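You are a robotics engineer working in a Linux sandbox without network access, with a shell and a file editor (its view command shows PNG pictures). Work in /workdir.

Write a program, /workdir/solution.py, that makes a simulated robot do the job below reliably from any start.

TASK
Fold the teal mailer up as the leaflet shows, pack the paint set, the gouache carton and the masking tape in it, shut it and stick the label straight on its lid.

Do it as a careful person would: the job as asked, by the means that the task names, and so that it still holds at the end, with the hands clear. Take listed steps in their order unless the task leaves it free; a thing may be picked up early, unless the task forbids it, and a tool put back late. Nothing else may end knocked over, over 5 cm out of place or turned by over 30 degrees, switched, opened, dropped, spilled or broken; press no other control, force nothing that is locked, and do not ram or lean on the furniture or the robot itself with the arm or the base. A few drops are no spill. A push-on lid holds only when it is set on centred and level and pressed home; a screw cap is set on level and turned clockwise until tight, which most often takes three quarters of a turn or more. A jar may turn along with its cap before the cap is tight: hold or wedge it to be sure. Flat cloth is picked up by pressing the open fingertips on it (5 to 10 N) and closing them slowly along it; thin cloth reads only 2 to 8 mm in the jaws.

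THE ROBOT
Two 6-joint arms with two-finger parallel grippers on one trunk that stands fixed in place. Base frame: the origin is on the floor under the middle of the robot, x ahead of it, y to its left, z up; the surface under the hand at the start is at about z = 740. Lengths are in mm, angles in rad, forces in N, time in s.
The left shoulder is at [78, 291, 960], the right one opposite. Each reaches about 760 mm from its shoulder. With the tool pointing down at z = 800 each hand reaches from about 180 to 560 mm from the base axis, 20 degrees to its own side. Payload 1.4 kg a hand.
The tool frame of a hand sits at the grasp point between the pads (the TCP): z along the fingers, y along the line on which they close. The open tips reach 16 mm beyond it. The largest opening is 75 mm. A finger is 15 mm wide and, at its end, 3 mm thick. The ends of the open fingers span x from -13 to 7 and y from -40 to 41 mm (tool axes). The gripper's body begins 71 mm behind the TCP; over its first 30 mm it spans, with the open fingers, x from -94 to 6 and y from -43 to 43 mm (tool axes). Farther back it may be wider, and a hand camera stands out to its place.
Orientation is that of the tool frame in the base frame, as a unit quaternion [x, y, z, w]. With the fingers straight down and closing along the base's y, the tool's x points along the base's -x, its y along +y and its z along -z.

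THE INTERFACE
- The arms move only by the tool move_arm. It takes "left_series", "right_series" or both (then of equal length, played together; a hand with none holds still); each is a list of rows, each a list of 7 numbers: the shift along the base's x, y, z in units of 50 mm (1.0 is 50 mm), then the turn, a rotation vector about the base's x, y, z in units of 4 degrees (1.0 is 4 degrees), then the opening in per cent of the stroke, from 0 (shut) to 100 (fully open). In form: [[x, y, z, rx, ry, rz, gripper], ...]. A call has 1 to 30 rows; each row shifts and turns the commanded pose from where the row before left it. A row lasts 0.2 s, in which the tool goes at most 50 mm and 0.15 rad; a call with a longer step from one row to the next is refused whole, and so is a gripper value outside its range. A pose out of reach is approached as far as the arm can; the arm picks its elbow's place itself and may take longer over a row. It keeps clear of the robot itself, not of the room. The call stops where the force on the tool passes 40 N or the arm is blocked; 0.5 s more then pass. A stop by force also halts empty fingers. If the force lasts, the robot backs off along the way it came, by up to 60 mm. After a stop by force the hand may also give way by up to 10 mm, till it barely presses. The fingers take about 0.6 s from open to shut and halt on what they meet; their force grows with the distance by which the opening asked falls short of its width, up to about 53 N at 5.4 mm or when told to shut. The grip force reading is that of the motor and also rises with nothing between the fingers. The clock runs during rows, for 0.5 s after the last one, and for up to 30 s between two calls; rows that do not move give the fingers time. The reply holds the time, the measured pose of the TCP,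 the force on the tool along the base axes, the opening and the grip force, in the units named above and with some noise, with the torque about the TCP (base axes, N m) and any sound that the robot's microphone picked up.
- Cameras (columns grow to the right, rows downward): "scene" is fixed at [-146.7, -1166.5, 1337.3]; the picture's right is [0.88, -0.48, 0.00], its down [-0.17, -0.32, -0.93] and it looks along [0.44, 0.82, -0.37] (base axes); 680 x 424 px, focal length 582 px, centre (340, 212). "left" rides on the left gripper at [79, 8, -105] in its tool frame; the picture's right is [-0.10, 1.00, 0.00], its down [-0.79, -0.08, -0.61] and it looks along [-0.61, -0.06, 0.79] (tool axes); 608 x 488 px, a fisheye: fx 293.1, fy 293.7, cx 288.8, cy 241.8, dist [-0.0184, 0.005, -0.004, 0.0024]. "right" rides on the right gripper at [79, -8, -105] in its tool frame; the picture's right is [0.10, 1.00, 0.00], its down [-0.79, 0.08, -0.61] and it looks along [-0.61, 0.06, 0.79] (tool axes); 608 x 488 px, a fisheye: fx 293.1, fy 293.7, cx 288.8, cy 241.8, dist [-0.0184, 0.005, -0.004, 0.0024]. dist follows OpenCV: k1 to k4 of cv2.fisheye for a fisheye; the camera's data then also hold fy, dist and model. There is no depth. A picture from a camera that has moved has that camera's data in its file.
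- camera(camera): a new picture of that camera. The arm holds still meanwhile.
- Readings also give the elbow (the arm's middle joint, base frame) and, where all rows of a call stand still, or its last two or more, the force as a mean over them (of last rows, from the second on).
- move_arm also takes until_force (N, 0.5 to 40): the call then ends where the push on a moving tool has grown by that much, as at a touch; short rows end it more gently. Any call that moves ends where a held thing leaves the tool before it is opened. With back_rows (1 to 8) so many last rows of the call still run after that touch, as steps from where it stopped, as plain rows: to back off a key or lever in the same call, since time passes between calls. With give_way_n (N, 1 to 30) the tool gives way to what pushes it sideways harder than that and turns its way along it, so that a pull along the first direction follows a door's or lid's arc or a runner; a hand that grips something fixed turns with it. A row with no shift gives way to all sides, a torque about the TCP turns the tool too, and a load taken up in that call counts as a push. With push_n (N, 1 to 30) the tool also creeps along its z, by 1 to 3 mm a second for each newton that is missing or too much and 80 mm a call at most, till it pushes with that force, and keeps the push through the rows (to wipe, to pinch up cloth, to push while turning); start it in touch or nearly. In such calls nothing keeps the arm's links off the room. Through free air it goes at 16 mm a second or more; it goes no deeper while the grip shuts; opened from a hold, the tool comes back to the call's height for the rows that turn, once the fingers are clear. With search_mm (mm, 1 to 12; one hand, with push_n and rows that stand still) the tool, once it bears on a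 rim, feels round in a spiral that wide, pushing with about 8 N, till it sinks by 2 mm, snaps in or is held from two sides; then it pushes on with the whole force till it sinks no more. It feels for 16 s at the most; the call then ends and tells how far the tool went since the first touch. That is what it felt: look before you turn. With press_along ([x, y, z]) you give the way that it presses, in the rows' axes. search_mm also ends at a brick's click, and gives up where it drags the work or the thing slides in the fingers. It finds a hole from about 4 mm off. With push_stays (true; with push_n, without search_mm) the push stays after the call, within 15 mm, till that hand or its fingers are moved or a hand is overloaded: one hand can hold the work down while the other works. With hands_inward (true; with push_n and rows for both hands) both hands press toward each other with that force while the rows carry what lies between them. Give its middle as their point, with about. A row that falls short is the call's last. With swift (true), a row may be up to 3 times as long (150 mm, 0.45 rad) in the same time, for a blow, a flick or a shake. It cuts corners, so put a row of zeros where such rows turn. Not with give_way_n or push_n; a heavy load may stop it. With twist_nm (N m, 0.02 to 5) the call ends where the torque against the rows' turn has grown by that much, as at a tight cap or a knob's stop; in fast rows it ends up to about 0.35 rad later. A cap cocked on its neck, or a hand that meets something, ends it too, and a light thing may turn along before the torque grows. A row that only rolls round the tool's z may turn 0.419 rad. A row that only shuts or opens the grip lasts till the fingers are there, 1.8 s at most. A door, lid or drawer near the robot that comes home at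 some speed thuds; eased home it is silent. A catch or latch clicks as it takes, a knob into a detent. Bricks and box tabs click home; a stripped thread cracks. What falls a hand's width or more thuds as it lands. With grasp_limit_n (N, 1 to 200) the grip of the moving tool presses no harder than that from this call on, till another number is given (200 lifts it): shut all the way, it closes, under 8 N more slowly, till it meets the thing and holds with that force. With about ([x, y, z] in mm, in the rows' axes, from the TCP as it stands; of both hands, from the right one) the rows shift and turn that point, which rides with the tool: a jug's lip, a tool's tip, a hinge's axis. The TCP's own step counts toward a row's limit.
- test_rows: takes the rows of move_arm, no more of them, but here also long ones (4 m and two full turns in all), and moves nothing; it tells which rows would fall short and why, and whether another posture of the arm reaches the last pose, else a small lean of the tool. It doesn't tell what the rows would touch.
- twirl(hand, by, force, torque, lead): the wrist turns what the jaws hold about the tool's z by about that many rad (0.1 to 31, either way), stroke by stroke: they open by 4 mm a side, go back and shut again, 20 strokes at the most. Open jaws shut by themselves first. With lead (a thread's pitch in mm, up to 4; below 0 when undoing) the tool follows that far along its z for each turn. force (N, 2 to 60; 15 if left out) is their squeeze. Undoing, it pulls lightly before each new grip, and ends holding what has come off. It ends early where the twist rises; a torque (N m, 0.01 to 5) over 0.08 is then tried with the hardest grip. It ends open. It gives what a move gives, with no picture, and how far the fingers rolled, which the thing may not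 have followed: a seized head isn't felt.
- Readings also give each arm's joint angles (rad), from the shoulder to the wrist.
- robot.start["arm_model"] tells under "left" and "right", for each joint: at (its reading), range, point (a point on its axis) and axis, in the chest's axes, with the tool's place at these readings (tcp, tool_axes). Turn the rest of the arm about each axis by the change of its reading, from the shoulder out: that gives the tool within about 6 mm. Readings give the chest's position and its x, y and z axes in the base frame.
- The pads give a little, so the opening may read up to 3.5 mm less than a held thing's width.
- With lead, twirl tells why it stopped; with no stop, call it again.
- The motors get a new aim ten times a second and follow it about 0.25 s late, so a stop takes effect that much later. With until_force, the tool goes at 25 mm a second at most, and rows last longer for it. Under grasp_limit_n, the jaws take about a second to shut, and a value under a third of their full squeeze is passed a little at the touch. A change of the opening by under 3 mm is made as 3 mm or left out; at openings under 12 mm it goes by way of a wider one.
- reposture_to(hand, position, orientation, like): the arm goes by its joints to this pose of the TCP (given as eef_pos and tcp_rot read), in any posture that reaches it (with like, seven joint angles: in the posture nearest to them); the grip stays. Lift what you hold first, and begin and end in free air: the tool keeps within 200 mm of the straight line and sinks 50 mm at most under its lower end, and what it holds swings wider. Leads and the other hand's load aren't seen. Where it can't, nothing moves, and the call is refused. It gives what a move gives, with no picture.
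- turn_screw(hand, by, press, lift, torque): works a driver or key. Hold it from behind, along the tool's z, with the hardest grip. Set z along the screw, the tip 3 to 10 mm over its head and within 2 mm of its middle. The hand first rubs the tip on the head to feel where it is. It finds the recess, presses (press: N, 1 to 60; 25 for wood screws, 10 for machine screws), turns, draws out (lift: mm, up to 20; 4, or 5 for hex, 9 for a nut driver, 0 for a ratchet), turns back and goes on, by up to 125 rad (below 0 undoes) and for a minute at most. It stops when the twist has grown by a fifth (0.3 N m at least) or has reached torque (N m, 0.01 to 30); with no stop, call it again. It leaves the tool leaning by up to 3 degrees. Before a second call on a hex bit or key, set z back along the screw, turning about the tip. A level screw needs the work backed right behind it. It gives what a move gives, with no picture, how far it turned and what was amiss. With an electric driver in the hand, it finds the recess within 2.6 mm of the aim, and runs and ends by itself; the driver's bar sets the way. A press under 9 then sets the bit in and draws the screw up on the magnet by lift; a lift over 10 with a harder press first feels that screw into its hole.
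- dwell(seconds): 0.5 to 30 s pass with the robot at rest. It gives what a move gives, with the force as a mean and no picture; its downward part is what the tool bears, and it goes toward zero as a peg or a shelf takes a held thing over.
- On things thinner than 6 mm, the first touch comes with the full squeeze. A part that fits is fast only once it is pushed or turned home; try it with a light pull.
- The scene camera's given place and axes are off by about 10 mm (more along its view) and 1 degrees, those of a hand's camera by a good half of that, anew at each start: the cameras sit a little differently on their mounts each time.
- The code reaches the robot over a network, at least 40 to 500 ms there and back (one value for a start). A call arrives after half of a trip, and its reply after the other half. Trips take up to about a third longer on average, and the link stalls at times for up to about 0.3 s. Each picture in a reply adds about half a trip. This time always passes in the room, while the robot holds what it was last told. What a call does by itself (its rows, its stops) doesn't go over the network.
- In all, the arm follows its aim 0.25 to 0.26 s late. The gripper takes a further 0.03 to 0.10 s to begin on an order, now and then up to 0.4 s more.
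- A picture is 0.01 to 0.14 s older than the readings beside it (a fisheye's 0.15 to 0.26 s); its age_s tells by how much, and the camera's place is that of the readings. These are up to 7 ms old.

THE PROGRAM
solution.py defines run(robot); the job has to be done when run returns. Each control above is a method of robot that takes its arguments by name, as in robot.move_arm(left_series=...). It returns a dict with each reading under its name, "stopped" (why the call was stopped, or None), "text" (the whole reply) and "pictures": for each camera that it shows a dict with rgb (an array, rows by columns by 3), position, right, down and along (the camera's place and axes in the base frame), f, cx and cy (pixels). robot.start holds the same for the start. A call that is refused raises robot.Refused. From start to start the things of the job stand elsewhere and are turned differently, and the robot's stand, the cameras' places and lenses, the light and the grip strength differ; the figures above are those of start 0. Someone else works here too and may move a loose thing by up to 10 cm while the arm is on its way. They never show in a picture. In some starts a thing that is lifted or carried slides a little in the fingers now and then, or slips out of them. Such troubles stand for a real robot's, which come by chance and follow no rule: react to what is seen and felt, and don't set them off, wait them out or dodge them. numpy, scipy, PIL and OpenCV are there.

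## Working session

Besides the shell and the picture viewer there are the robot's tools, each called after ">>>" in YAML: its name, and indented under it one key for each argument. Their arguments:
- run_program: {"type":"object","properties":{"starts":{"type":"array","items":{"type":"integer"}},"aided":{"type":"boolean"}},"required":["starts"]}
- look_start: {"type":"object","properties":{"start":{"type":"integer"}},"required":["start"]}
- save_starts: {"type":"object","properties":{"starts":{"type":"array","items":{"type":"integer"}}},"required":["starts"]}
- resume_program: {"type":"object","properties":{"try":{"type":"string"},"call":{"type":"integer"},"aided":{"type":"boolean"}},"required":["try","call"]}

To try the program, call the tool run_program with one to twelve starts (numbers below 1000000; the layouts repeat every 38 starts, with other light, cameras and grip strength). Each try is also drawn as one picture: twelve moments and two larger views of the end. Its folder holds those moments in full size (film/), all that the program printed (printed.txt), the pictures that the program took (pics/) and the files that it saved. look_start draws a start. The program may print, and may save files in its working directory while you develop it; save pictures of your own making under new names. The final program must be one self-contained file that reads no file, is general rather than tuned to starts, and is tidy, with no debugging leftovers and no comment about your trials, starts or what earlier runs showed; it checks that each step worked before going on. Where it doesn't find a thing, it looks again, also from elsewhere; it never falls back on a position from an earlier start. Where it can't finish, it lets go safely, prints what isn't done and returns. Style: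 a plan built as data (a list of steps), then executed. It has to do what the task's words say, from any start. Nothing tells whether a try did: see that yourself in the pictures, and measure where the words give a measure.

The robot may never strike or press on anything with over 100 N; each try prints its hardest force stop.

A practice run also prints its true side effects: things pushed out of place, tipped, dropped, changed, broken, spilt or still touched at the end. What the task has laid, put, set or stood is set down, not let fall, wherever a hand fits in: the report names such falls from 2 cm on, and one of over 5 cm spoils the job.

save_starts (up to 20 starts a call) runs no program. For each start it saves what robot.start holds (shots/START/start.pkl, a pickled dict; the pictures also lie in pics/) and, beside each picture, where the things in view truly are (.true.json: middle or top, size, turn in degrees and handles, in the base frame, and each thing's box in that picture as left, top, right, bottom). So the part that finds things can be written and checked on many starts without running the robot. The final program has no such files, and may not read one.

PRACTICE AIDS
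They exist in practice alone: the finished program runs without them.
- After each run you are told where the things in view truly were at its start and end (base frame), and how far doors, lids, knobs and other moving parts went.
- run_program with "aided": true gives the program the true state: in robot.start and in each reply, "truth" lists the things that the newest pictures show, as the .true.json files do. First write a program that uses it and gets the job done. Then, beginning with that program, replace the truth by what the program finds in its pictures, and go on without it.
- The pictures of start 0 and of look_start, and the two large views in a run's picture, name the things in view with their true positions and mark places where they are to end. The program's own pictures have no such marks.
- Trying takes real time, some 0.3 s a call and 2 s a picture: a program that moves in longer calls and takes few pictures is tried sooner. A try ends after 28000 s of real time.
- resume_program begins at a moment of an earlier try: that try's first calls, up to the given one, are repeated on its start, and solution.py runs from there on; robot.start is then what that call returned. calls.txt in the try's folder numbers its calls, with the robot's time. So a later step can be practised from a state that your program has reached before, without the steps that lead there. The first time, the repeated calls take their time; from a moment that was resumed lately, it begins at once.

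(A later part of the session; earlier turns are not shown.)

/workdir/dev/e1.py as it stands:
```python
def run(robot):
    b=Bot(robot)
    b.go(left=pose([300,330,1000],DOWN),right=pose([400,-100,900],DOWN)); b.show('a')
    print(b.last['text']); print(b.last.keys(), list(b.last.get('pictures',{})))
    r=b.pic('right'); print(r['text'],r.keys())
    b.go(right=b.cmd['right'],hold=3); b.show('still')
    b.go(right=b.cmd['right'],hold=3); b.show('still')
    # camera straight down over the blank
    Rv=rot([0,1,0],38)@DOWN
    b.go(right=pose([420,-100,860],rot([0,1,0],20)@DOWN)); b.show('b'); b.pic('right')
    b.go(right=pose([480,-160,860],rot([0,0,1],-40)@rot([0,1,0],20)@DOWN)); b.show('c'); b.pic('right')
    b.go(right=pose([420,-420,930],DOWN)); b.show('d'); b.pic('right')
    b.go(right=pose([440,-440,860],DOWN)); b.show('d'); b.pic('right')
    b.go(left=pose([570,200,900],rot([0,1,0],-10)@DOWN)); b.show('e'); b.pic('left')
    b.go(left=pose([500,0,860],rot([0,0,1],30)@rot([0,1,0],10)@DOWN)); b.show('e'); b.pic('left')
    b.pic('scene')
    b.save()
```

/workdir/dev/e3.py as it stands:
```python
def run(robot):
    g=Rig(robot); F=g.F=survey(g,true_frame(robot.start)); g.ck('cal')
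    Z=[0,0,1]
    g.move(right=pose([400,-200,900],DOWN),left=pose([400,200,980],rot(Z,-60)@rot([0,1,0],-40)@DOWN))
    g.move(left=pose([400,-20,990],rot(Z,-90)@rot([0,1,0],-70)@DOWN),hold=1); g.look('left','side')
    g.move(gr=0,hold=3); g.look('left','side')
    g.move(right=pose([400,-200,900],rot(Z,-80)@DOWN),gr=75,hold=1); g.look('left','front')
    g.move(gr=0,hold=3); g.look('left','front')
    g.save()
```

```bash
cd /workdir/v3 && cat c1.py c3.py e1.py
```

```text
"""Folds a roll-end mailer, packs it, shuts it and labels it.

Lengths are in mm, forces in N, joint angles in rad and all other angles in degrees.
The mailer's frame has its origin under the middle of the base, x to the right and y to the back wall.
"""
import math
import re
from collections import namedtuple

import cv2
import numpy as np
from numpy.linalg import inv, norm
from scipy import ndimage
from scipy.optimize import least_squares
from scipy.spatial.transform import Rotation

TABLE = 740.0
X, Y, Z = np.eye(3)
ZERO = np.zeros(3)


class Trouble(Exception):
    """Something did not go as it should."""


# ---------------------------------------------------------------- geometry

def unit(v):
    return np.asarray(v, float) / norm(v)


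def capped(v, most):
    return v * most / max(norm(v), most)


def sin(degrees):
    return math.sin(math.radians(degrees))


def cos(degrees):
    return math.cos(math.radians(degrees))


def bearing(degrees):
    return np.array([cos(degrees), sin(degrees), 0.0])


def wrap(degrees):
    return (degrees + 180) % 360 - 180


def heading(d):
    return math.degrees(math.atan2(d[1], d[0]))


def from_rotvec(v):
    return cv2.Rodrigues(np.array(v, float))[0]


def to_rotvec(R):
    return cv2.Rodrigues(np.ascontiguousarray(R))[0].ravel()


def turn(axis, degrees):
    return from_rotvec(unit(axis) * math.radians(degrees))


def pose(p, R=np.eye(3)):
    T = np.eye(4)
    T[:3, :3], T[:3, 3] = R, p
    return T


def about(p, R):
    """The turn R about the point p."""
    return pose(p - R @ p, R)


def on_table(x, y, yaw):
    return pose([x, y, TABLE], turn(Z, yaw))


def yaw_of(T):
    return heading(T[:3, 0])


def apply(T, points):
    return np.asarray(points, float) @ T[:3, :3].T + T[:3, 3]


def shifted(T, d):
    return pose(T[:3, 3] + d, T[:3, :3])


def nudged(T, x):
    """T moved along its own axes by x[:3] and turned about them by x[3:6] degrees."""
    return T @ pose(x[:3], from_rotvec(np.radians(x[3:6])))


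def difference(A, B):
    """The shift and the rotation vector that take B to A."""
    return A[:3, 3] - B[:3, 3], to_rotvec(A[:3, :3] @ B[:3, :3].T)


def agree(A, B, mm, degrees):
    d, w = difference(A, B)
    return norm(d) < mm and norm(w) < math.radians(degrees)


def blend(A, B, t):
    d, w = difference(B, A)
    return pose(A[:3, 3] + d * t, from_rotvec(w * t) @ A[:3, :3])


def aim(toward, tilt, camera):
    """Tool axes: fingers down with the hand camera on one bearing, then tilted to point toward another."""
    x = bearing(camera)
    return turn(np.cross(bearing(toward), Z), tilt) @ np.c_[x, np.cross(-Z, x), -Z]


def lean(inward, forward):
    """Tool axes with the camera toward -y, pointing toward -x and toward +y by these angles."""
    return turn(Y, inward) @ aim(90, forward, 270)


class Picture:
    """A hand camera's picture, with its fisheye lens and its pose."""

    def __init__(self, data):
        self.rgb = data['rgb']
        self.focal = np.array([data['f'], data['fy']])
        self.centre = np.array([data['cx'], data['cy']])
        self.fisheye = np.array(data['dist'])
        axes = np.c_[data['right'], data['down'], data['along']]
        self.pose = pose(data['position'], Rotation.from_matrix(axes).as_matrix())

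    def stretch(self, angle):
        return np.polyval(np.r_[self.fisheye[::-1], 1], np.minimum(angle ** 2, 2.5))

    def project(self, points, T=None):
        T = self.pose if T is None else T
        p = (np.asarray(points, float) - T[:3, 3]) @ T[:3, :3]
        r = norm(p[..., :2], axis=-1, keepdims=True) + 1e-9
        angle = np.arctan2(r, p[..., 2:])
        return p[..., :2] / r * angle * self.stretch(angle) * self.focal + self.centre

    def rays(self, pixels, T=None):
        x = (np.asarray(pixels, float) - self.centre) / self.focal
        angle = r = norm(x, axis=-1, keepdims=True) + 1e-9
        for _ in range(5):
            angle = r / self.stretch(angle)
        return np.concatenate([x / r * np.sin(angle), np.cos(angle)], -1) @ (self.pose if T is None else T)[:3, :3].T

    def on_level(self, pixels, z):
        """Where the rays through these pixels meet the height z."""
        rays = self.rays(pixels)
        return self.pose[:3, 3] + rays * (z - self.pose[2, 3]) / rays[..., 2:]

    def sample(self, pixels):
        """Colours at a two-dimensional array of pixels; black outside the picture."""
        uv = np.asarray(pixels, np.float32)
        return cv2.remap(self.rgb.astype(np.float32), uv[..., 0], uv[..., 1], cv2.INTER_LINEAR)


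# ---------------------------------------------------------------- the mailer

BOARD = 3.0
SIDES = (1, -1)


def die_cut():
    """name: (parent, a point of the crease, the way from the crease to the free edge, outline), lying flat."""
    def whole(half):
        return half + [(-x, y) for x, y in half[::-1]]

    notch = [(5.5, -101.6), (9.5, -105.5), (10.9, -111)]
    panels = {
        'base': (None, None, None, whole([(93.2, -56.5), (93.2, 56.5)])),
        'front': ('base', (0, -56.5), (0, -1), whole(notch + [(89.9, -111), (89.9, -56.5)])),
        'back': ('base', (0, 56.5), (0, 1), whole([(89.9, 56.5), (89.9, 111.7)])),
        'lid': ('back', (0, 111.7), (0, 1), whole([(82, 111.7), (82, 221)])),
        'flap': ('lid', (0, 221), (0, 1), whole([(77, 221), (77, 248), (74.5, 258), (68.5, 264), (60, 267.5)])),
    }
    ear = [(89.9, 59), (137.7, 59), (141.9, 63.5), (141.9, 93.3), (117.5, 107.3), (89.9, 109.4)]
    wing = [(82, 113), (89.9, 115.5), (103, 123), (112, 133.5), (127.5, 159.5), (127.5, 198), (82, 213.5)]
    for s in SIDES:
        for name, parent, outline in (
                ('front ear', 'front', [(x, -y) for x, y in ear]), ('back ear', 'back', ear), ('wing', 'lid', wing),
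                ('outer', 'base', [(93.2, -57), (148.3, -57), (148.3, 57), (93.2, 57)]),
                ('top', ('outer', s), [(148.3, -53.8), (155.1, -53.8), (155.1, 53.8), (148.3, 53.8)]),
                ('inner', ('top', s), [(155.1, -53.8), (208, -50.4), (208, 50.4), (155.1, 53.8)])):
            panels[name, s] = (parent, (s * outline[0][0], 0), (s, 0), [(s * x, y) for x, y in outline])
    return panels


PANELS = die_cut()


def panel_pose(name, angles):
    """Carries points of the flat blank to where they lie with the creases at these angles."""
    parent, point, out, _ = PANELS[name]
    if parent is None:
        return np.eye(4)
    crease = about(np.r_[point, BOARD / 2], turn((out[1], -out[0], 0), angles.get(name, 0)))
    return panel_pose(parent, angles) @ crease


def spot(name, angles, r, along):
    """A point r from a panel's crease on its outer face, the face's normal and the way up the panel."""
    _, point, out, _ = PANELS[name]
    P, out = panel_pose(name, angles), np.r_[out, 0]
    return apply(P, np.r_[point, 0] + out * r + np.abs(np.cross(out, Z)) * along), P[:3, 2], P[:3, :3] @ out


def hangs_on(name, crease):
    return name == crease or name is not None and hangs_on(PANELS[name][0], crease)


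def flat_map():
    """The number of the panel at each half millimetre of the flat blank, and -1 beside it."""
    cells = np.full((1200, 1200), -1, np.int16)
    for k, panel in enumerate(PANELS.values()):
        cv2.fillPoly(cells, [np.int32(np.round(np.array(panel[3]) * 2 + 600))], k)
    return cells


FLAT = flat_map()


def panel_at(points):
    return FLAT[tuple(np.clip(points[..., k] * 2 + 600.5, 0, 1199).astype(int) for k in (1, 0))]


def rim(step=5.0):
    """Points round all panels of the flat blank; for each the way along the edge, the way out and the panel's number."""
    found = []
    for k, panel in enumerate(PANELS.values()):
        corners = np.c_[panel[3], np.zeros(len(panel[3]))]
        sense = np.sign(np.cross(corners, np.roll(corners, -1, 0))[:, 2].sum())
        for a, b in zip(corners, np.roll(corners, -1, 0)):
            way, n = unit(b - a), math.ceil(norm(b - a) / step)
            found += [(a + (b - a) * t, way, np.cross(way, Z) * sense, k) for t in np.arange(1, n) / n]
    return [np.array(column) for column in zip(*found)]


RIM, RIM_WAY, RIM_OUT, RIM_PANEL = rim()
RIM_CUT = panel_at(RIM + RIM_OUT * 1.2) < 0


def panel_poses(angles):
    return np.array([panel_pose(name, angles) for name in PANELS])


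def carried(poses, points):
    return np.einsum('nij,nj->ni', poses[:, :3, :3], points) + poses[:, :3, 3]


# ---------------------------------------------------------------- seeing the mailer

def is_teal(rgb):
    r, g, b = np.moveaxis(np.asarray(rgb, np.float32), -1, 0)
    return ((g - r) / (g + r + 20) > 0.14) & (g > 0.76 * b)


def teal_votes(rgb):
    """1 for the mailer's teal, 0 for what is as dark as the robot, and -1 for all else."""
    return np.where(is_teal(rgb), 1.0, -1.0 * (rgb[..., 0] > 85))


def sight_lines(poses, eye, rays):
    """How far each ray goes till it meets each panel; infinite where it misses."""
    back = inv(poses)
    eyes, rays = back[:, :3, :3] @ eye + back[:, :3, 3], np.einsum('kij,nj->kni', back[:, :3, :3], rays)
    t = (BOARD * (eyes[:, 2:] > BOARD / 2) - eyes[:, 2:]) / (rays[..., 2] + 1e-9)
    hit = panel_at(eyes[:, None] + rays * t[..., None]) == np.arange(len(poses))[:, None]
    return np.where(hit & (t > 0), t, np.inf)


def teal_borders(picture, T, angles):
    """The rim points at which teal should end, seen from T in the mailer's frame: panels, flat points, pixels, normals."""
    poses, eye = panel_poses(angles), T[:3, 3]
    P = poses[RIM_PANEL]
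    upper = ((eye - carried(P, RIM)) * P[:, :3, 2]).sum(1, keepdims=True) > BOARD / 2
    near, far = RIM + Z * BOARD * upper, RIM + Z * BOARD * ~upper
    uv, *others = (picture.project(carried(P, p), T) for p in (near, near + RIM_WAY, near + RIM_OUT, far))
    along, out, edge = np.array(others) - uv
    normals = along[:, ::-1] * [1, -1] / (norm(along, axis=1, keepdims=True) + 1e-9)
    normals *= np.sign((out * normals).sum(1, keepdims=True))
    inside, *outside = (sight_lines(poses, eye, picture.rays(uv + k * normals, T)) for k in (-2.5, 1.5, 4))
    own = inside[RIM_PANEL, np.arange(len(RIM))]
    shown = np.isfinite(own) & (np.minimum(inside, outside[0]).min(0) > np.minimum(own, norm(carried(P, near) - eye, axis=1)) - 3)
    alone = np.isinf(outside).all((0, 1)) | RIM_CUT & ((edge * normals).sum(1) > 1.3)
    keep = shown & alone & (norm(along, axis=1) > 0.2)
    return RIM_PANEL[keep], near[keep], uv[keep], normals[keep]


def find_edges(picture, pixels, normals, reach):
    """How far along each normal teal ends, whether it does, and whether the robot leaves that place in view."""
    t = np.arange(-reach - 4, reach + 4.01, 0.5)
    rgb = picture.sample(np.r_[pixels[:, None] + t[:, None] * normals[:, None], np.zeros((1, len(t), 2))])[:-1]
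    green, tint = rgb[..., 1], rgb[..., 1] - rgb[..., 0]
    k, rows = np.arange(8, len(t) - 8), np.arange(len(pixels))[:, None]
    fall = tint[:, k - 2] + tint[:, k - 1] - tint[:, k + 1] - tint[:, k + 2]
    fall *= is_teal(rgb)[:, k - 5] & (tint[:, k + 3] < 0.6 * tint[:, k - 5]) & (green[:, k + 8] > 0.6 * green[:, k - 5])
    fall *= 1 - 0.5 * np.abs(t[k]) / reach
    window = fall.argmax(1)[:, None] + 8 + np.arange(-4, 5)
    slope = np.maximum(tint[rows, window - 1] - tint[rows, window + 1], 0) ** 2 + 1e-6
    clear = (teal_votes(rgb[:, len(t) // 2 + np.array([-8, 8])]) != 0).all(1)
    return (slope * t[window]).sum(1) / slope.sum(1), fall.max(1) > 12, clear


def agreement(picture, T, angles, reach, crease='base'):
    """How many border points of the panels that hang on a crease find their edge, and how many are in view."""
    panels, _, pixels, normals = teal_borders(picture, T, angles)
    chosen = np.array([hangs_on(name, crease) for name in PANELS])[panels]
    offsets, good, clear = find_edges(picture, pixels[chosen], normals[chosen], reach)
    return (good * np.maximum(1 - (offsets / (reach + 1)) ** 2, 0)).sum(), (good | clear).sum()


def fit_borders(picture, frame, angles, free=(), slack=(1.0, 0.3), reaches=(16, 10, 6, 3, 2)):
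    """Fits the mailer's frame and its free creases to a picture whose camera may be off by slack (mm, degrees).

    Gives the frame, the angles and the camera's pose in that frame.
    """
    spread = np.r_[30, 30, 8, np.repeat(slack, 3), [15] * len(free)]
    x = np.zeros(len(spread))

    def state(x):
        F = nudged(frame, [x[0], x[1], 0, 0, 0, x[2]])
        return F, {**angles, **{name: angles.get(name, 0) + d for name, d in zip(free, x[9:])}}, inv(F) @ nudged(picture.pose, x[3:9])

    for reach in reaches:
        _, bent, T = state(x)
        panels, points, pixels, normals = teal_borders(picture, T, bent)
        offsets, good, _ = find_edges(picture, pixels, normals, reach)
        if good.sum() < 12:
            break

        def misfit(x):
            _, bent, T = state(x)
            return (((picture.project(carried(panel_poses(bent)[panels], points), T) - pixels) * normals).sum(1) - offsets)[good]

        errors = misfit(x)
        J = np.array([(misfit(x + 0.05 * e) - errors) / 0.05 for e in np.eye(len(x))]).T
        for _ in range(6):
            scale = max(0.5, 1.5 * np.median(np.abs(errors)))
            W = J.T / (1 + (errors / (2 * scale)) ** 2) / 4
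            step = -np.linalg.solve(W @ J + np.diag(spread ** -2.0), W @ errors + x / spread ** 2)
            x, errors = x + step, errors + J @ step
    return state(x)


def find_blank(picture):
    """The flat blank's frame as one picture suggests it, by matching its shape to a view from above."""
    cell = 6.0
    xs, ys = np.arange(-100, 950, cell), np.arange(-650, 650, cell)
    grid = np.stack([*np.meshgrid(xs, ys), np.full((len(ys), len(xs)), TABLE)], -1)
    votes, best = np.float32(teal_votes(picture.sample(picture.project(grid)))), (0, np.eye(4))
    patch = np.stack([*np.meshgrid(*[np.arange(-50, 51) * cell] * 2), np.zeros((101, 101))], -1)
    for yaw in range(0, 360, 4):
        shape = np.float32(panel_at(patch @ turn(Z, yaw)) >= 0)
        shape = 2 * shape - cv2.dilate(shape, np.ones((13, 13)))
        _, score, _, (i, j) = cv2.minMaxLoc(cv2.filter2D(votes, -1, shape, borderType=cv2.BORDER_CONSTANT))
        best = max(best, (score, on_table(xs[i], ys[j], yaw)), key=lambda b: b[0])
    return best[1]


def find_folded(picture, frame, angles):
    """The frame near a former one at which a partly folded mailer covers the most teal."""
    points = carried(panel_poses(angles)[RIM_PANEL], RIM - RIM_OUT * 5)[::5]
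    shifts = np.stack([*np.mgrid[-130:131:10, -130:131:10], np.zeros((27, 27))], -1).reshape(-1, 3)
    best = (-np.inf, frame)
    for yaw in range(-42, 43, 6):
        F = nudged(frame, [0, 0, 0, 0, 0, yaw])
        scores = teal_votes(picture.sample(picture.project(apply(F, points) + shifts[:, None]))).sum(1)
        best = max(best, (scores.max(), shifted(F, shifts[scores.argmax()])), key=lambda b: b[0])
    return best[1]


class Mailer:
    """Where the mailer is taken to lie, and how far each of its creases is taken to be bent."""

    def __init__(self):
        self.frame, self.angles = None, dict.fromkeys(PANELS, 0.0)

    def points(self):
        return apply(self.frame, carried(panel_poses(self.angles)[RIM_PANEL], RIM))

    def fit(self, picture, frame, free):
        """Its frame and angles by one picture, starting from a frame; also the share of its borders that agree."""
        frame, angles, T = fit_borders(picture, frame, self.angles, free)
        for crease in free:
            found, shown = agreement(picture, T, angles, 2, crease)
            if found < 0.7 * shown + 2:
                def score(angle):
                    found, shown = agreement(picture, T, {**angles, crease: angle}, 5, crease)
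                    return found - 0.4 * shown - abs(angle - self.angles[crease]) / 40

                frame, angles, T = fit_borders(picture, frame, {**angles, crease: max(range(-48, 125, 6), key=score)},
                                               free, reaches=(6, 3, 2))
        found, shown = agreement(picture, T, angles, 2)
        return found / max(shown, 50), frame, angles

    def locate(self, picture, free):
        """Updates the frame and the free creases; gives whether the picture showed the mailer clearly."""
        best = self.fit(picture, self.frame, free)
        if best[0] < 0.7:
            rough = find_blank(picture) if self.angles['back'] < 20 else find_folded(picture, self.frame, self.angles)
            best = max(best, self.fit(picture, rough, free), key=lambda b: b[0])
        if best[0] > 0.5:
            self.frame = best[1]
            self.angles.update(best[2])
        return best[0] > 0.5


# ---------------------------------------------------------------- the job

class Job:
    """All that is known about the robot and the things."""

    def __init__(self, robot):
        self.rig, self.mailer = Rig(robot), Mailer()
        self.goods = {thing.name: thing for thing in (
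            Thing('gouache carton', (92, 28, 22), 0, 'blue', 8), Thing('paint set', (72, 54, 21), 3, 'red', 22),
            Thing('masking tape', (50, 50, 19), 25, 'yellow', 8))}
        self.label = Thing('label', (80, 66, 0), 0, 'white')
        self.calibrated, self.room, self.stations, self.work_area = False, None, {}, None

    def hands(self, side):
        """The hand on this side of the mailer and the other one, in a frame that has that side at +x."""
        near, far = self.rig.arms[::-side]
        return Hand(self.rig, near, self.mailer, side), Hand(self.rig, far, self.mailer, side)

    def retire(self, arm, end, over=150):
        if not agree(arm.goal(), end, 25, 5):
            self.rig.travel(arm, [shifted(arm.goal(), Z * max(0, TABLE + over - arm.goal()[2, 3])), end])

    def park(self, arm):
        self.retire(arm, pose([270, arm.side * 330, TABLE + 220], aim(0, 0, 180)))

    def stand_by(self, arm, offset=ZERO):
        """Takes a hand to its side of the mailer, from where its camera looks at it."""
        x, y = np.clip(self.mailer.frame[:2, 3], [320, -110], [430, 110])
        arm.grip = 0
        self.retire(arm, pose([x - 30, y + arm.side * 190, TABLE + 215] + offset, aim(-65 * arm.side, 22, 180)))

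    def sight(self, arm, *free):
        """Finds the mailer and the angles of some creases with one hand's camera; gives the picture."""
        for offset in ZERO, np.array([-30, 0, 70]), np.array([20, arm.side * 80, 50]):
            self.stand_by(arm, offset)
            picture = self.rig.look(arm)
            if self.mailer.locate(picture, free):
                return picture
        raise Trouble('the mailer is not to be made out')

    def let_go(self):
        """Brings both hands to safety, whatever they were doing; goods in the jaws are first set down."""
        for arm in sorted(self.rig.arms, key=lambda arm: arm.push[2] < -5):
            hand = Hand(self.rig, arm, Place(on_table(0, 0, 0)))
            try:
                if arm.holding and arm.width > 15:
                    p, R = hand.goal()
                    hand.move((p * [1, 1, 0] + Z * 8, R), step=5, until_force=8)
            except Trouble:
                pass
            arm.holding = False
            try:
                hand.let_go(min(arm.width + 25, OPEN), 55 * (hand.tip()[2] < 210))
                self.park(arm)
            except Trouble as trouble:
                print(f'the {arm.name} hand is not free: {trouble}')


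# ---------------------------------------------------------------- getting ready

def calibrate(job):
    """Fits the kinematics of both arms to views of the blank from many postures."""
    rig, mailer, survey = job.rig, job.mailer, Survey(job.rig)

    def view(arm):
        picture = rig.look(arm)
        frame, _, camera = fit_borders(picture, find_blank(picture), {}, (), (15, 3), (30, 20, 12, 6, 3, 2))
        found, shown = agreement(picture, camera, {}, 2)
        if found > max(70, 0.7 * shown):
            slack = 15 if survey.count(arm) >= 3 else 70
            moved = mailer.frame is None or norm(apply(frame, RIM) - apply(mailer.frame, RIM), axis=1).max() > slack
            mailer.frame = survey.add(arm, camera, frame, moved)

    for arm, other in (rig.arms, rig.arms[::-1]):
        job.park(other)
        for (toward, tilt, camera), (out, inward, up) in SURVEY_VIEWS:
            middle = on_table(400, 0, 0)[:3, 3] if mailer.frame is None else apply(mailer.frame, Y * 40)
            middle[:2] = np.clip(middle[:2], [340, -130], [440, 130])
            way = heading(middle - shoulder(arm))
            T = pose(middle + bearing(way) * out + bearing(way - 90 * arm.side) * inward + Z * up,
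                     aim(way - arm.side * toward, tilt, way - arm.side * camera))
            for _ in range(10):
                if arm.leeway(T) < 0.15:
                    T = shifted(T, -15 * bearing(way))
            rig.travel(arm, [T])
            view(arm)
        if survey.count(arm) < 6:
            raise Trouble(f'the {arm.name} camera does not show the blank')
        survey.trim(arm)
    job.calibrated = True


def lookouts(arm):
    """Poses from which a hand's camera overlooks its half of the table."""
    for x, y, z in (290, 120, 290), (280, 340, 290), (290, 550, 290), (400, 450, 270), (410, 230, 270), (410, 60, 270):
        yield pose([x, y * arm.side, TABLE + z], aim(0, 3, 180))


def spy(job, thing, picture):
    """Looks for one of the goods or for the label on its feeder in a picture."""
    if thing is not job.label:
        frame = find_thing(picture, thing, 0, lambda x, y: 120 < x < 760 and -300 < y < 680)
    else:
        frame = find_thing(picture, thing, LABEL_HEIGHT, lambda x, y: 150 < x < 700 and -660 < y < -100)
        if frame is not None:
            def brightness(frame):
                return np.median(picture.sample(picture.project(apply(frame, area(-45, 45, 50, 95)))[None]))

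            frame = min(thing.alike(frame), key=brightness)
            if brightness(frame) > 0.6 * picture.sample(picture.project(frame[:3, 3])[None, None]).max() + 25:
                frame = None
    if frame is not None:
        thing.frame = frame
    return frame is not None


def search(job, arm, things, least=0):
    """Looks from one lookout after another till it has seen these things; gives the pictures."""
    pictures, missing, arm.grip = [], set(things), 0
    for T in lookouts(arm):
        job.rig.cross(arm, T) if not pictures else job.rig.travel(arm, [T])
        pictures.append(job.rig.look(arm))
        missing -= {thing for thing in things if spy(job, thing, pictures[-1])}
        if not missing and len(pictures) >= least:
            return pictures
    raise Trouble('not to be seen: ' + ', '.join(thing.name for thing in missing))


def look_round(job):
    """Maps the table, finds the goods and the label, and chooses the mailer's stations."""
    rig, goods = job.rig, list(job.goods.values())
    pictures = search(job, rig.right, [job.label], 3)
    job.park(rig.right)
    pictures += search(job, rig.left, goods, 3)
    loose = [job.mailer.points()] + [apply(thing.frame, block(*thing.size + 30)) for thing in goods]
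    job.room = Room(pictures, loose, apply(job.label.frame, FEEDER))
    job.stations = {name: job.room.station(*needs) for name, needs in
                    (('sideways', SIDEWAYS), ('facing', FACING), ('closing', CLOSING))}
    sideways, facing, _ = job.stations.values()
    disc = block(430, 430, 0, 215)
    job.work_area = Clearance(covered_by(
        np.r_[apply(sideways, np.r_[RIM, disc, area(-40, 50, 260, 315)]), apply(facing, np.r_[disc, area(-255, 0, -60, 90)])]))
```

```bash
cd /workdir/v3 && cat e3.py dbg.py
```

```text
# ---------------------------------------------------------------- packing and shutting

PLACES = {'gouache carton': (0, 6), 'paint set': (-29, -11), 'masking tape': (41, -12)}


def in_tray(job, thing):
    """The frame of one of the goods within the mailer's, if it lies there."""
    frame = inv(job.mailer.frame) @ thing.frame
    return frame if (np.abs(frame[:2, 3]) < [85, 56]).all() else None


def is_packed(job, name):
    """Looks whether one of the goods lies in the tray, clear of where the wings come down."""
    thing = job.goods[name]
    job.park(job.rig.right)
    picture = job.sight(job.rig.left, 'lid', 'flap')
    if in_tray(job, thing) is None:
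        return False
    if not spy(job, thing, picture):
        search(job, job.rig.left, [thing])
    frame = in_tray(job, thing)
    return frame is not None and np.abs(apply(frame, thing.points)[:, 0]).max() < 78


def pack(job, name):
    """Sets one of the goods in the tray; the carton is then pushed up to the back wall."""
    thing, (_, hand) = job.goods[name], job.hands(1)
    grip = pick(job, thing, PACKING_GRIPS)
    R, porch = aim(0, grip[0], 180), np.array([-230, -20, 110])
    hand.work_with(TIP)
    hand.go(porch, R, 110, back=0)
    put(job, thing, job.mailer.frame @ pose([*PLACES[name], BOARD]), grip, 78, 7)
    if name == 'gouache carton':
        R = turn(X, 12) @ aim(0, 12, 180)
        hand.go(np.array([0, -24, 80]), R, back=0, grip=0)
        hand.move(([0, -24, 12], R), step=12)
        hand.move(([0, 22, 12], R), step=5, rest=2)
        hand.move(([0, -22, 14], R), ([0, -22, 90], R), step=12)
    hand.go(porch, R, back=0)


def is_shut(job):
    job.sight(job.rig.right, 'lid', 'flap')
    return job.mailer.angles['lid'] > 86


def on_lid(angle, r=None, force=0):
    """A fingertip on the lid's outer face, for the hand that comes from -x."""
    r = r or np.interp(angle, [-35, 0, 60], [101, 94, 70])
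    p, n, _ = spot('lid', {'back': 90, 'lid': angle}, r, np.interp(angle, [-30, 30], [-30, -20]))
    R = turn(X, np.interp(angle, [-30, 20], [12, 0])) @ aim(0, np.interp(angle, [-30, 60], [42, 38]), 180)
    return p - n * np.interp(angle, [-35, 0, 50, 80], [13, 7, 3, 0]), R, n * force


def shut_lid(job):
    """The right hand brings the lid down while the left one tucks the flap in behind the front wall."""
    (_, hand), (_, helper), angles = job.hands(-1), job.hands(1), job.mailer.angles
    first, R = angles['lid'], turn(X, 35) @ aim(0, 30, 180)

    def tucking(lid, flap, r):
        p, n, _ = spot('flap', {'back': 90, 'lid': lid, 'flap': flap}, r, 10)
        return {hand: on_lid(lid, 70, 1), helper: (p - 3 * n, R, n)}

    job.stand_by(helper.arm)
    p, axes, _ = on_lid(first)
    hand.go(p + 14 * Y, axes, 200, back=70, grip=0)
    helper.go(np.array([10, -72, 42]), R, 110, grip=0)
    helper.move(([10, -62, 42], R), step=5, rest=1)
    hand.move(*[on_lid(angle, force=1) for angle in np.linspace(first, max(first, 40), 7)], step=12)
    together([{hand: on_lid(angle, 70, 1)} for angle in (48, 56)])
    hand.wait(2)
    helper.move(([10, -80, 46], R), ([10, -80, 100], R), step=10)
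    together([tucking(*stop) for stop in ((58, min(angles['flap'], 90), 30), (60, 106, 30), (65, 110, 29), (70, 108, 26), (75, 104, 20))])
    helper.move((helper.goal()[0] + [0, -25, 8], R))
    helper.withdraw(50)
    for force, seconds in (3, 0.4), (7, 0.4), (12, 4):
        hand.move(on_lid(90, 80, force), step=4, rest=round(seconds * 5))
    hand.move(*[on_lid(angle, 80) for angle in (90, 80, 65, 50)], step=6)
    hand.withdraw(60)
    job.stand_by(helper.arm)
    angles.update(lid=90, flap=92)


# ---------------------------------------------------------------- the label

LID_TOP = 58.5


def on_tab(bend, slant, side):
    """The pinch on one corner of the label's free end, bent up by an angle; also the way along that corner."""
    along = turn(X, -bend) @ Y
    z = bearing(90 + slant)
    x = side * np.cross(Z, z)
    return np.array([side * 26, -11, 0]) - 12 * along, turn(X, -bend) @ np.c_[x, np.cross(z, x), z], along


def best_pinch(job):
    """The bend, the slant and the corner (1 right, -1 left) that suit the right arm at the feeder and at the lid."""
    def merit(bend, slant, side):
        poses = []
        for frame, angle, twist in (job.label.frame, bend, 12), (shifted(job.mailer.frame, Z * LID_TOP), 33, 0):
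            p, R, along = on_tab(angle, slant, side)
            hand = Hand(job.rig, job.rig.right, Place(frame))
            poses += [hand.pose(p - along * back, turn(along, -side * twist) @ R) for back in (0, 30)]
        room = min(*map(off_trunk, poses), 15)
        return min(job.rig.right.leeway(*poses), 0.25) + room / 200 - bend / 250 - abs(slant - 30) / 800 + side / 15

    options = [(bend, slant, 1) for bend in (28, 36, 44) for slant in (0, 10, 20, 35, 45)] + [(36, -20, -1), (36, -8, -1)]
    return max(options, key=lambda option: merit(*option))


def peel_label(job):
    """Pinches one corner of the label and twists it till the label comes off; gives the slant and the corner."""
    rig, arm, label = job.rig, job.rig.right, job.label
    arm.grip = 0
    rig.cross(arm, pose(label.frame[:3, 3] + [35, -55, 105], aim(0, 0, 180)), 200)
    if not spy(job, label, rig.look(arm)):
        search(job, arm, [label])
    (bend, slant, side), hand = best_pinch(job), Hand(rig, arm, Place(label.frame))
    p, R, along = on_tab(bend, slant, side)
    hand.go(p - along * 35, turn(along, -side * 9) @ R, 110, back=0, grip=44)
    for twist in 9, 13, 17, 21:
        twisted = turn(along, -side * twist) @ R
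        hand.move((p, twisted), step=8, rest=2)
        hand.move((p, twisted), grip=0, rest=6, grasp_limit_n=200)
        before = hand.tip()[2]
        hand.move((p, twisted, 3 * Z), rest=2)
        if hand.tip()[2] > before + 7:
            hand.move((p + 60 * Z, R), step=8, rest=1)
            return slant, side
        hand.move((p, twisted), rest=1)
        hand.move((p, twisted), grip=20, rest=3)
    raise Trouble('the label does not come off')


def is_labelled(job):
    """Looks whether the label is on the lid."""
    picture = job.sight(job.rig.left)
    frame = find_thing(picture, job.label, LID_TOP, lambda x, y: norm(job.mailer.frame[:2, 3] - [x, y]) < 50)
    return frame is not None


def stick_label(job):
    """The right hand lays the label on the lid; the left one looks, holds the lid and presses the label on."""
    rig, (_, helper), bend = job.rig, job.hands(1), 33
    slant, side = peel_label(job)
    lid = shifted(job.mailer.frame, Z * LID_TOP)
    hand = Hand(rig, rig.right, Place(lid))
    pinch, R, _ = on_tab(bend, slant, side)
    upright = aim(0, 35, 180)

    def at(slope, up=0):
        return pinch + [0, 44 * (1 - cos(slope)), 44 * sin(slope) + up], R

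    def press(x, y):
        helper.move(([x, y, 72], upright), step=15)
        helper.move(([x, y, 60], upright, -Z), ([x, y, 60], upright, -5 * Z), step=4, rest=2)

    def lift():
        p, _ = helper.goal()
        helper.move((p, upright), (p + 14 * Z, upright), step=8)

    hand.go(*at(bend, 22), 130, back=0)
    helper.go(np.array([-62, 10, 75]), upright, 150, back=0, grip=0)
    press(-62, 10)
    rig.look(rig.left)
    hand.move(*[at(*stop) for stop in ((bend, 12), (bend, 4), (bend, 0), (bend * 0.66,), (bend * 0.4,))], step=3, rest=1)
    lift()
    press(-22 * side, 15)
    p, _ = hand.goal()
    hand.move((p + 4 * Z, R), grip=10, rest=4)
    hand.move((p + 4 * Z - 48 * R[:, 2], R), step=4)
    hand.withdraw(30)
    job.park(hand.arm)
    for x, y in (26, 20), (0, 0), (26, -20), (-26, -20):
        lift()
        press(x, y)
    lift()


# ---------------------------------------------------------------- the plan

Step = namedtuple('Step', 'words done act args tries', defaults=((), 3))

PLAN = [
    Step('calibrate the arms', lambda job: job.calibrated, calibrate, tries=2),
    Step('look round', lambda job: job.room is not None, look_round, tries=2),
    Step('set the goods out of the way', lambda job: not in_the_way(job), set_aside, tries=7),
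    Step('lay the blank sideways', lambda job: is_at(job, 'sideways'), carry_blank, tries=8),
    Step('raise the front wall', front_stands, raise_front),
    Step('raise the back wall', back_stands, raise_back),
    Step('turn the mailer to face the robot', lambda job: is_at(job, 'facing'), turn_to_face),
    Step('fold the right ears in', ears_in, fold_ears, [1]),
    Step('fold the left ears in', ears_in, fold_ears, [-1]),
    Step('raise and roll the right wall', wall_rolled, roll_wall, [1]),
    Step('raise and roll the left wall', wall_rolled, roll_wall, [-1]),
    Step('bring the tray to the middle', lambda job: is_at(job, 'closing'), move_tray),
    Step('fold the right wing', wing_in, fold_wing, [1]),
    Step('fold the left wing', wing_in, fold_wing, [-1]),
    Step('fold the tuck flap', flap_folded, fold_flap),
    *[Step(f'pack the {name}', is_packed, pack, [name], 5) for name in PLACES],
    Step('shut the lid', is_shut, shut_lid, tries=4),
    Step('stick the label on', is_labelled, stick_label, tries=2),
]


def carry_out(job, step):
    """Acts till a step is seen to be done, or its tries are used up."""
    for tries_left in range(step.tries, -1, -1):
        try:
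            if step.done(job, *step.args):
                return True
            if tries_left:
                step.act(job, *step.args)
        except (Trouble, job.rig.robot.Refused) as trouble:
            print(f'{step.words}: {trouble}')
            job.let_go()
    return False


def run(robot):
    job = Job(robot)
    for k, step in enumerate(PLAN):
        if not carry_out(job, step):
            print('Not done:', '; '.join(step.words for step in PLAN[k:]))
            break
    job.let_go()

# ================================================================ development harness
import sys,types,pickle,glob,traceback,os,time
np.set_printoptions(precision=1,suppress=True,linewidth=200)
NAMES={'front wall':'front','back wall':'back','lid':'lid','tuck flap':'flap'}
for s_,n_ in {1:'right',-1:'left'}.items():
    for k_,v_ in {'front ear':'front ear','back ear':'back ear','lid wing':'wing','outer wall':'outer','wall top':'top','inner wall':'inner'}.items(): NAMES[n_+' '+k_]=(v_,s_)
def short(n): return n[:2] if isinstance(n,str) else ''.join(w[0] for w in n[0].split()).upper()+('r' if n[1]>0 else 'l')
HAND_BALLS=np.array([[-4,0,0,10],[-14,0,-22,22],[-25,0,-48,32],[-62,0,-58,24],[-18,20,-85,26],[-18,-20,-85,26],[-70,20,-85,26],[-70,-20,-85,26],[-44,0,-125,32],[-44,0,-166,36],[75,0,-115,22],[45,0,-125,12],[15,0,-125,12]],float)
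GUARD=np.array([[0,-3,-4,7,8],[0,-86,-5,-57,11],[0,-2,28,-58,9],[0,-2,-28,-58,9],[0,-38,-6,-132,19],[0,-89,35,-71,7],[0,-85,-38,-86,8],[0,-43,0,-162,34],[0,91,0,-118,7],[0,48,0,-117,7],
  [1,34,-3,-13,29],[2,-1,9,-1,49],[2,-9,-42,71,23],[2,-17,-39,12,26],[1,-30,2,-4,31],[3,-3,7,-10,47],[3,-4,8,22,44],[3,-2,-32,65,32],[3,0,-27,107,37],[3,-12,-30,142,38],[3,-24,-32,178,39],[3,0,0,224,46],[3,-11,3,266,56],[3,-41,-45,212,49]],float)
def _axes(z,x):
    z=unit(z); x=unit(x-z*(x@z)); return np.c_[x,np.cross(z,x),z]
def gap(A,B): return (norm(A[:,None,:3]-B[None,:,:3],axis=2)-A[:,None,3]-B[None,:,3]).min()
def guard(a,q):
    T,P,A=a.nominal(q); F=np.array([T,pose(P[4],_axes(A[5],A[4])),pose(P[3],_axes(A[4],A[3])),pose(P[3],_axes(P[2]-P[3],A[3]))])[GUARD[:,0].astype(int)]
    return np.c_[np.einsum('kij,kj->ki',F[:,:3,:3],GUARD[:,1:4])+F[:,:3,3],GUARD[:,4]]
def balls(a,q,real=True):
    T=a.actual(q)[0] if real else a.nominal(q)[0]
    return np.c_[apply(T,HAND_BALLS[:,:3]),HAND_BALLS[:,3]]
def hand_points(w):
    P=[]
    for z,x0,t in zip(*[np.interp(np.linspace(15,-57,19),[-57,-40,-20,0,15],v) for v in ([-57,-40,-20,0,15],[-100,-58,-39,-20,-8],[22,16,9,5,3])]):
        for x in np.linspace(x0,5,max(3,int((5-x0)/8))):
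            for s in (1,-1): P+=[(x,s*w/2,z),(x,s*(w/2+t),z)]
    P+=[(x,y,z) for x in np.linspace(-94,6,9) for y in np.linspace(-43,43,7) for z in (-63,-90)]
    P+=[(-44+30*math.cos(a),30*math.sin(a),z) for a in np.arange(8)*math.pi/4 for z in (-110,-140,-170,-195)]
    P+=[(x,y,z) for x in (62,88) for y in (-22,0,22) for z in (-98,-130)]
    return np.array(P,float)
from scipy.spatial import cKDTree
import functools
@functools.lru_cache(None)
def cloud(w):
    P=list(hand_points(w))+[(x,y,z) for x in np.linspace(-94,6,11) for y in np.linspace(-43,43,10) for z in (-63,-76,-89,-102) if z in (-63,-102) or x in (-94,6) or abs(y)==43]
    P+=[(x,y,-122) for x in range(0,70,10) for y in (-10,10)]+[(x,y,z) for x in (62,75,88) for y in (-22,-11,0,11,22) for z in (-98,-114,-130)]
    P+=[(-44+33*cos(a),33*sin(a),z) for a in range(0,360,24) for z in range(-110,-200,-12)]
    P=np.array(P,float); return P,cKDTree(P)
def apart(A,wa,B,wb):
    return cloud(5*round(wa/5))[1].query(apply(inv(A)@B,cloud(5*round(wb/5))[0]),distance_upper_bound=60)[0].min().clip(0,60)-3
def panel_gap(P,angles,name):
    L=apply(inv(panel_pose(name,angles)),P); a=np.array(PANELS[name][3],float); d=np.roll(a,-1,0)-a; r=L[:,None,:2]-a
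    t=np.clip((r*d).sum(2)/(d*d).sum(1),0,1); e=norm(r-t[...,None]*d,axis=2).min(1)
    cross=((r[...,1]<0)!=(r[...,1]<d[:,1]))&(r[...,0]<d[:,0]*r[...,1]/(d[:,1]+1e-9)); e[cross.sum(1)%2==1]=0
    return np.hypot(e,np.maximum(np.abs(L[:,2]-1.5)-1.5,0))
def clear(T,w,angles,skip=25,below=12):
    H=hand_points(w); P=apply(T,H[H[:,2]<15-skip])
    d={short(n):panel_gap(P,angles,n).min() for n in PANELS}; d['table']=P[:,2].min()
    return {n:round(v) for n,v in sorted(d.items(),key=lambda t:t[1])[:3] if v<below}
class Spy:
    def __init__(s,robot):
        s.robot=robot; s.start=robot.start; s.calls=0; s.A={}; s.F=None; s.things={}; s.shown={}; s.t=0; s.see(robot.start); s.file=open('trace.txt','w'); s.warn={}; s.pics=[]; s.sounds=[]
    def see(s,r):
        s.t=r.get('time',s.t)
        if 'left_joint angles' in r: s.last=r; s.moved=s.calls
        for t in r.get('truth') or []:
            n=t['name'].replace('teal mailer ',''); s.things[n]=t
            if n in NAMES and 'now' in t: s.A[NAMES[n]]=t['now']
            if n=='teal mailer': s.F=t
    def state(s,full=False):
        d={short(n):round(v) for n,v in s.A.items()}
        if s.F: d['@']=(*[round(c) for c in s.F['centre']],round(s.F['yaw']),round(s.F.get('tilt',0)))
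        o=' '.join(f'{k}={v}'.replace(' ','') for k,v in d.items() if (v if full else v!=s.shown.get(k,0))); s.shown=d; return o
    def log(s,*a): print(*a,file=s.file,flush=True)
    def __getattr__(s,name):
        if name=='Refused': return s.robot.Refused
        def call(**kw):
            r=getattr(s.robot,name)(**kw); s.calls+=1; s.see(r); return r
        return call
SPY=None; JOB=None
def note(*a): SPY.log('   #',*a)
def say(*a): print(*a); SPY.log('   ##',*a)
_row=Arm.row; _send=Rig.send; _look=Rig.look
def row(a,T,push,grip):
    r=_row(a,T,push,grip); a.__dict__.setdefault('_rows',[]).append((a.target,a.target+a.bend,grip)); return r
def send(g,rows,options):
    n=max(map(len,rows.values())); Q=[a.__dict__.pop('_rows',None) or [(a.target,a.target+a.bend,a.grip)]*n for a in g.arms]; w=[]
    gs=min(apart(*[v for a,q in zip(g.arms,Q) for v in (a.actual(q[i][0])[0],q[i][2])]) for i in range(n)); gc=min(gap(*(guard(a,q[i][1]) for a,q in zip(g.arms,Q))) for i in range(n))
    if gs<10 or gc<10: w.append(f'GAP{gs:.0f}/{gc:.0f}')
    for a,q in zip(g.arms,Q):
        if a.name+'_series' not in rows: continue
        qc=np.array([x[1] for x in q]); lim=np.minimum(qc-a.limits[0],a.limits[1]-qc).min(0)
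        if lim.min()<.02: w.append(f'{a.name[0]}JOINT{lim.argmin()}')
        B=np.concatenate([balls(a,x,False) for x in qc])
        if 'DRY' in globals() and JOB.mailer.frame is not None:
            Fi=inv(JOB.mailer.frame); A=JOB.mailer.angles; hits={}
            for i,x in enumerate(q):
                T=Fi@a.actual(x[0])[0]
                for k,v in clear(T,x[2],A,0 if TRAVEL else 35,12 if TRAVEL else 3).items(): hits[k]=min(hits.get(k,(99,)),(v,i))
                G=guard(a,x[0])[10:]; P=apply(Fi,G[:,:3]); v=min([(panel_gap(P,A,k)-G[:,3]).min() for k in PANELS]+[(P[:,2]-G[:,3]).min()])
                if v<10: hits['arm']=min(hits.get('arm',(99,)),(round(v),i))
            if hits: w.append(a.name[0]+'HIT '+' '.join(f'{k}:{v}@{i}' for k,(v,i) in hits.items()))
        if ((B[:,0]-B[:,3]<165)&(B[:,2]-B[:,3]<860)).any(): w.append(a.name[0]+'BODY')
    try:
        r=_send(g,rows,options)
        if r: w.append(f'HALT{r}')
        return r
    except Trouble as e: w.append('STOP '+str(e)); raise
    finally:
        F=JOB.mailer.frame if JOB.mailer.frame is not None else np.eye(4); o=[]
        for a in g.arms:
            if a.name+'_series' not in rows: continue
            T=inv(F)@a.now(); p=apply(T,a.point); e=p-apply(inv(F)@a.goal(),a.point); f=F[:3,:3].T@a.push
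            i=lambda v:','.join(f'{x:.0f}' for x in v)
            o.append(f'{a.name[0].upper()} {i(p)} e{i(e)}'+(f' f{i(f)}' if norm(f) else '')+f' w{a.width:.0f}')
            c=clear(T,a.width,SPY.A or JOB.mailer.angles,below=4)
            if c: o.append('!'+','.join(c))
        snd=[l for l in SPY.last['text'].split('\n') if 'sound' in l.lower() or 'heard' in l.lower()]
        SPY.log(SPY.calls,*o,'|',SPY.state(),*w,*snd)
        if w: SPY.warn[SPY.calls]=w
def look(g,a):
    p=_look(g,a); SPY.pics.append(dict(call=SPY.calls,arm=a.name,data=dict(p.__dict__,rgb=cv2.imencode('.jpg',p.rgb[...,::-1],[cv2.IMWRITE_JPEG_QUALITY,97,cv2.IMWRITE_JPEG_SAMPLING_FACTOR,cv2.IMWRITE_JPEG_SAMPLING_FACTOR_444])[1]),gauge=getattr(JOB,'gauge',None),A=dict(SPY.A),F=SPY.F,frame=JOB.mailer.frame,angles=dict(JOB.mailer.angles),things=dict(SPY.things),tools={b.name:(b.now(),b.width) for b in g.arms})); return p
TRAVEL=False; _travel=Rig.travel
def travel(g,*a,**k):
    global TRAVEL
    TRAVEL=True
    try: _travel(g,*a,**k)
    finally: TRAVEL=False
Rig.travel=travel
Arm.row=row; Rig.send=send; Rig.look=look
_m=types.ModuleType('sol'); sys.modules['sol']=_m
for _k,_v in list(globals().items()):
    if isinstance(_v,type) and _v.__module__==Arm.__module__ and _v is not Arm: setattr(_m,_k,_v); _v.__module__='sol'
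_m.Arm=Arm; Arm.__module__='sol'
def ck(name):
    r=JOB.rig.robot; JOB.rig.robot=None
    pickle.dump((JOB,SPY.moved,SPY.A,SPY.F,SPY.things),open(f'ck_{name}.pkl','wb')); JOB.rig.robot=r
    print(name,SPY.moved,stamp(SPY.last),file=open('cks.txt','a'))
def stamp(r): return '_'.join(f'{v:.2f}' for v in [*r['left_joint angles'],*r['right_joint angles'],r['time']])
def begin(robot):
    """A fresh job, or the checkpoint of an earlier try that matches the readings."""
    global SPY,JOB
    SPY=Spy(robot); k=0
    if robot.start['time']>1:
        now=np.array(stamp(robot.start).split('_'),float); best=[]
        for f in sorted(glob.glob('/workdir/runs/*/cks.txt'))[-60:]:
            for l in open(f):
                n,c,s=l.split(); d=np.array(s.split('_'),float)-now; best.append((abs(d[:-1]).sum()+abs(d[-1])/100,f,n))
        d,f,n=min(best,key=lambda b:(b[0],-float(b[2]))); k=int(n.split('.')[0]); print('resume',f.split('/')[-2],n,round(d,2))
        JOB,SPY.calls,SPY.A,SPY.F,SPY.things=pickle.load(open(f.replace('cks.txt',f'ck_{n}.pkl'),'rb')); JOB.rig.robot=SPY; SPY.state(); SPY.moved=SPY.calls
    else: JOB=Job(SPY)
    if 'DRY' in globals(): robot.bind(JOB)
    return k
def tframe(t): return on_table(*t['centre'][:2],t['yaw'])
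def true_frame(): return getattr(JOB,'gauge',np.eye(4))@tframe(SPY.F)
def off(A,B,period=360):
    E=inv(B)@A; return f'{E[0,3]:.0f},{E[1,3]:.0f},{(yaw_of(E)+period/2)%period-period/2:.0f}'
_locate=Mailer.locate; _spy=spy
def locate(m,picture,free):
    t=time.process_time(); ok=_locate(m,picture,free)
    if SPY.F: SPY.log('   # SEE' if ok else '   # BLIND',off(m.frame,true_frame()),*[f'{short(n)}={m.angles[n]:.0f}/{SPY.A.get(n,0):.0f}' for n in PANELS if abs(m.angles[n]-SPY.A.get(n,0))>(3 if n in free else 12)],*[f't{time.process_time()-t:.1f}']*(time.process_time()-t>1))
    else: SPY.log('   # SEE' if ok else '   # BLIND',off(m.frame,on_table(0,0,0)),*[f'{short(n)}={m.angles[n]:.0f}' for n in free])
    return ok
def spy(job,thing,picture):
    ok=_spy(job,thing,picture)
    if ok: SPY.log('   # SPY',thing.name[:5],off(thing.frame,getattr(JOB,'gauge',np.eye(4))@tframe(SPY.things[thing.name]) if thing.name in SPY.things else on_table(0,0,0),1 if thing.round else 180))
    return ok
Mailer.locate=locate
def result():
    if not SPY.F: return ''
    F=tframe(SPY.F)
    return ' '.join(f"{n[:5]}={off(tframe(t),F,180)},z{t['centre'][2]-740:.0f},t{t.get('tilt',0):.0f}" for n,t in SPY.things.items() if n in ('label',*JOB.goods))
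STOP=99; GIVE_UP=99
def experiment(robot):
    first=begin(robot); line=[]; fails=0
    for k,step in list(enumerate(PLAN))[first:STOP]:
        n=[0,0]
        def act(*a):
            n[0]+=1; SPY.log('   # ACT',k,step.act.__name__,*step.args); step.act(*a)
            if k==0 and SPY.F: JOB.gauge=JOB.mailer.frame@inv(tframe(SPY.F))
        def done(*a):
            ck(f'{k}.{n[1]}'); n[1]+=1; return step.done(*a)
        c=SPY.moved; SPY.log(f'   # STEP{k}',step.words,SPY.state(True))
        try: ok=carry_out(JOB,step._replace(act=act,done=done,tries=min(step.tries,GIVE_UP) if k>3 else step.tries))
        finally: print(f'{k}@{c}'+(f'x{n[0]}' if n[0]!=1 else ''),end=' ')
        if not ok: say('FAILED',step.words); return
    ck(f'{k+1}.0')
    if STOP>=len(PLAN): JOB.let_go()
def run(robot):
    try: experiment(robot)
    except Trouble as e: say('TROUBLE',e)
    except Exception as e: SPY.log(traceback.format_exc()); say('CRASH',repr(e)[:100])
    finally:
        if SPY:
            say('END',SPY.calls,f't{SPY.t:.0f}',SPY.state(True),result()); pickle.dump(SPY.pics,open('pics.pkl','wb'))
```

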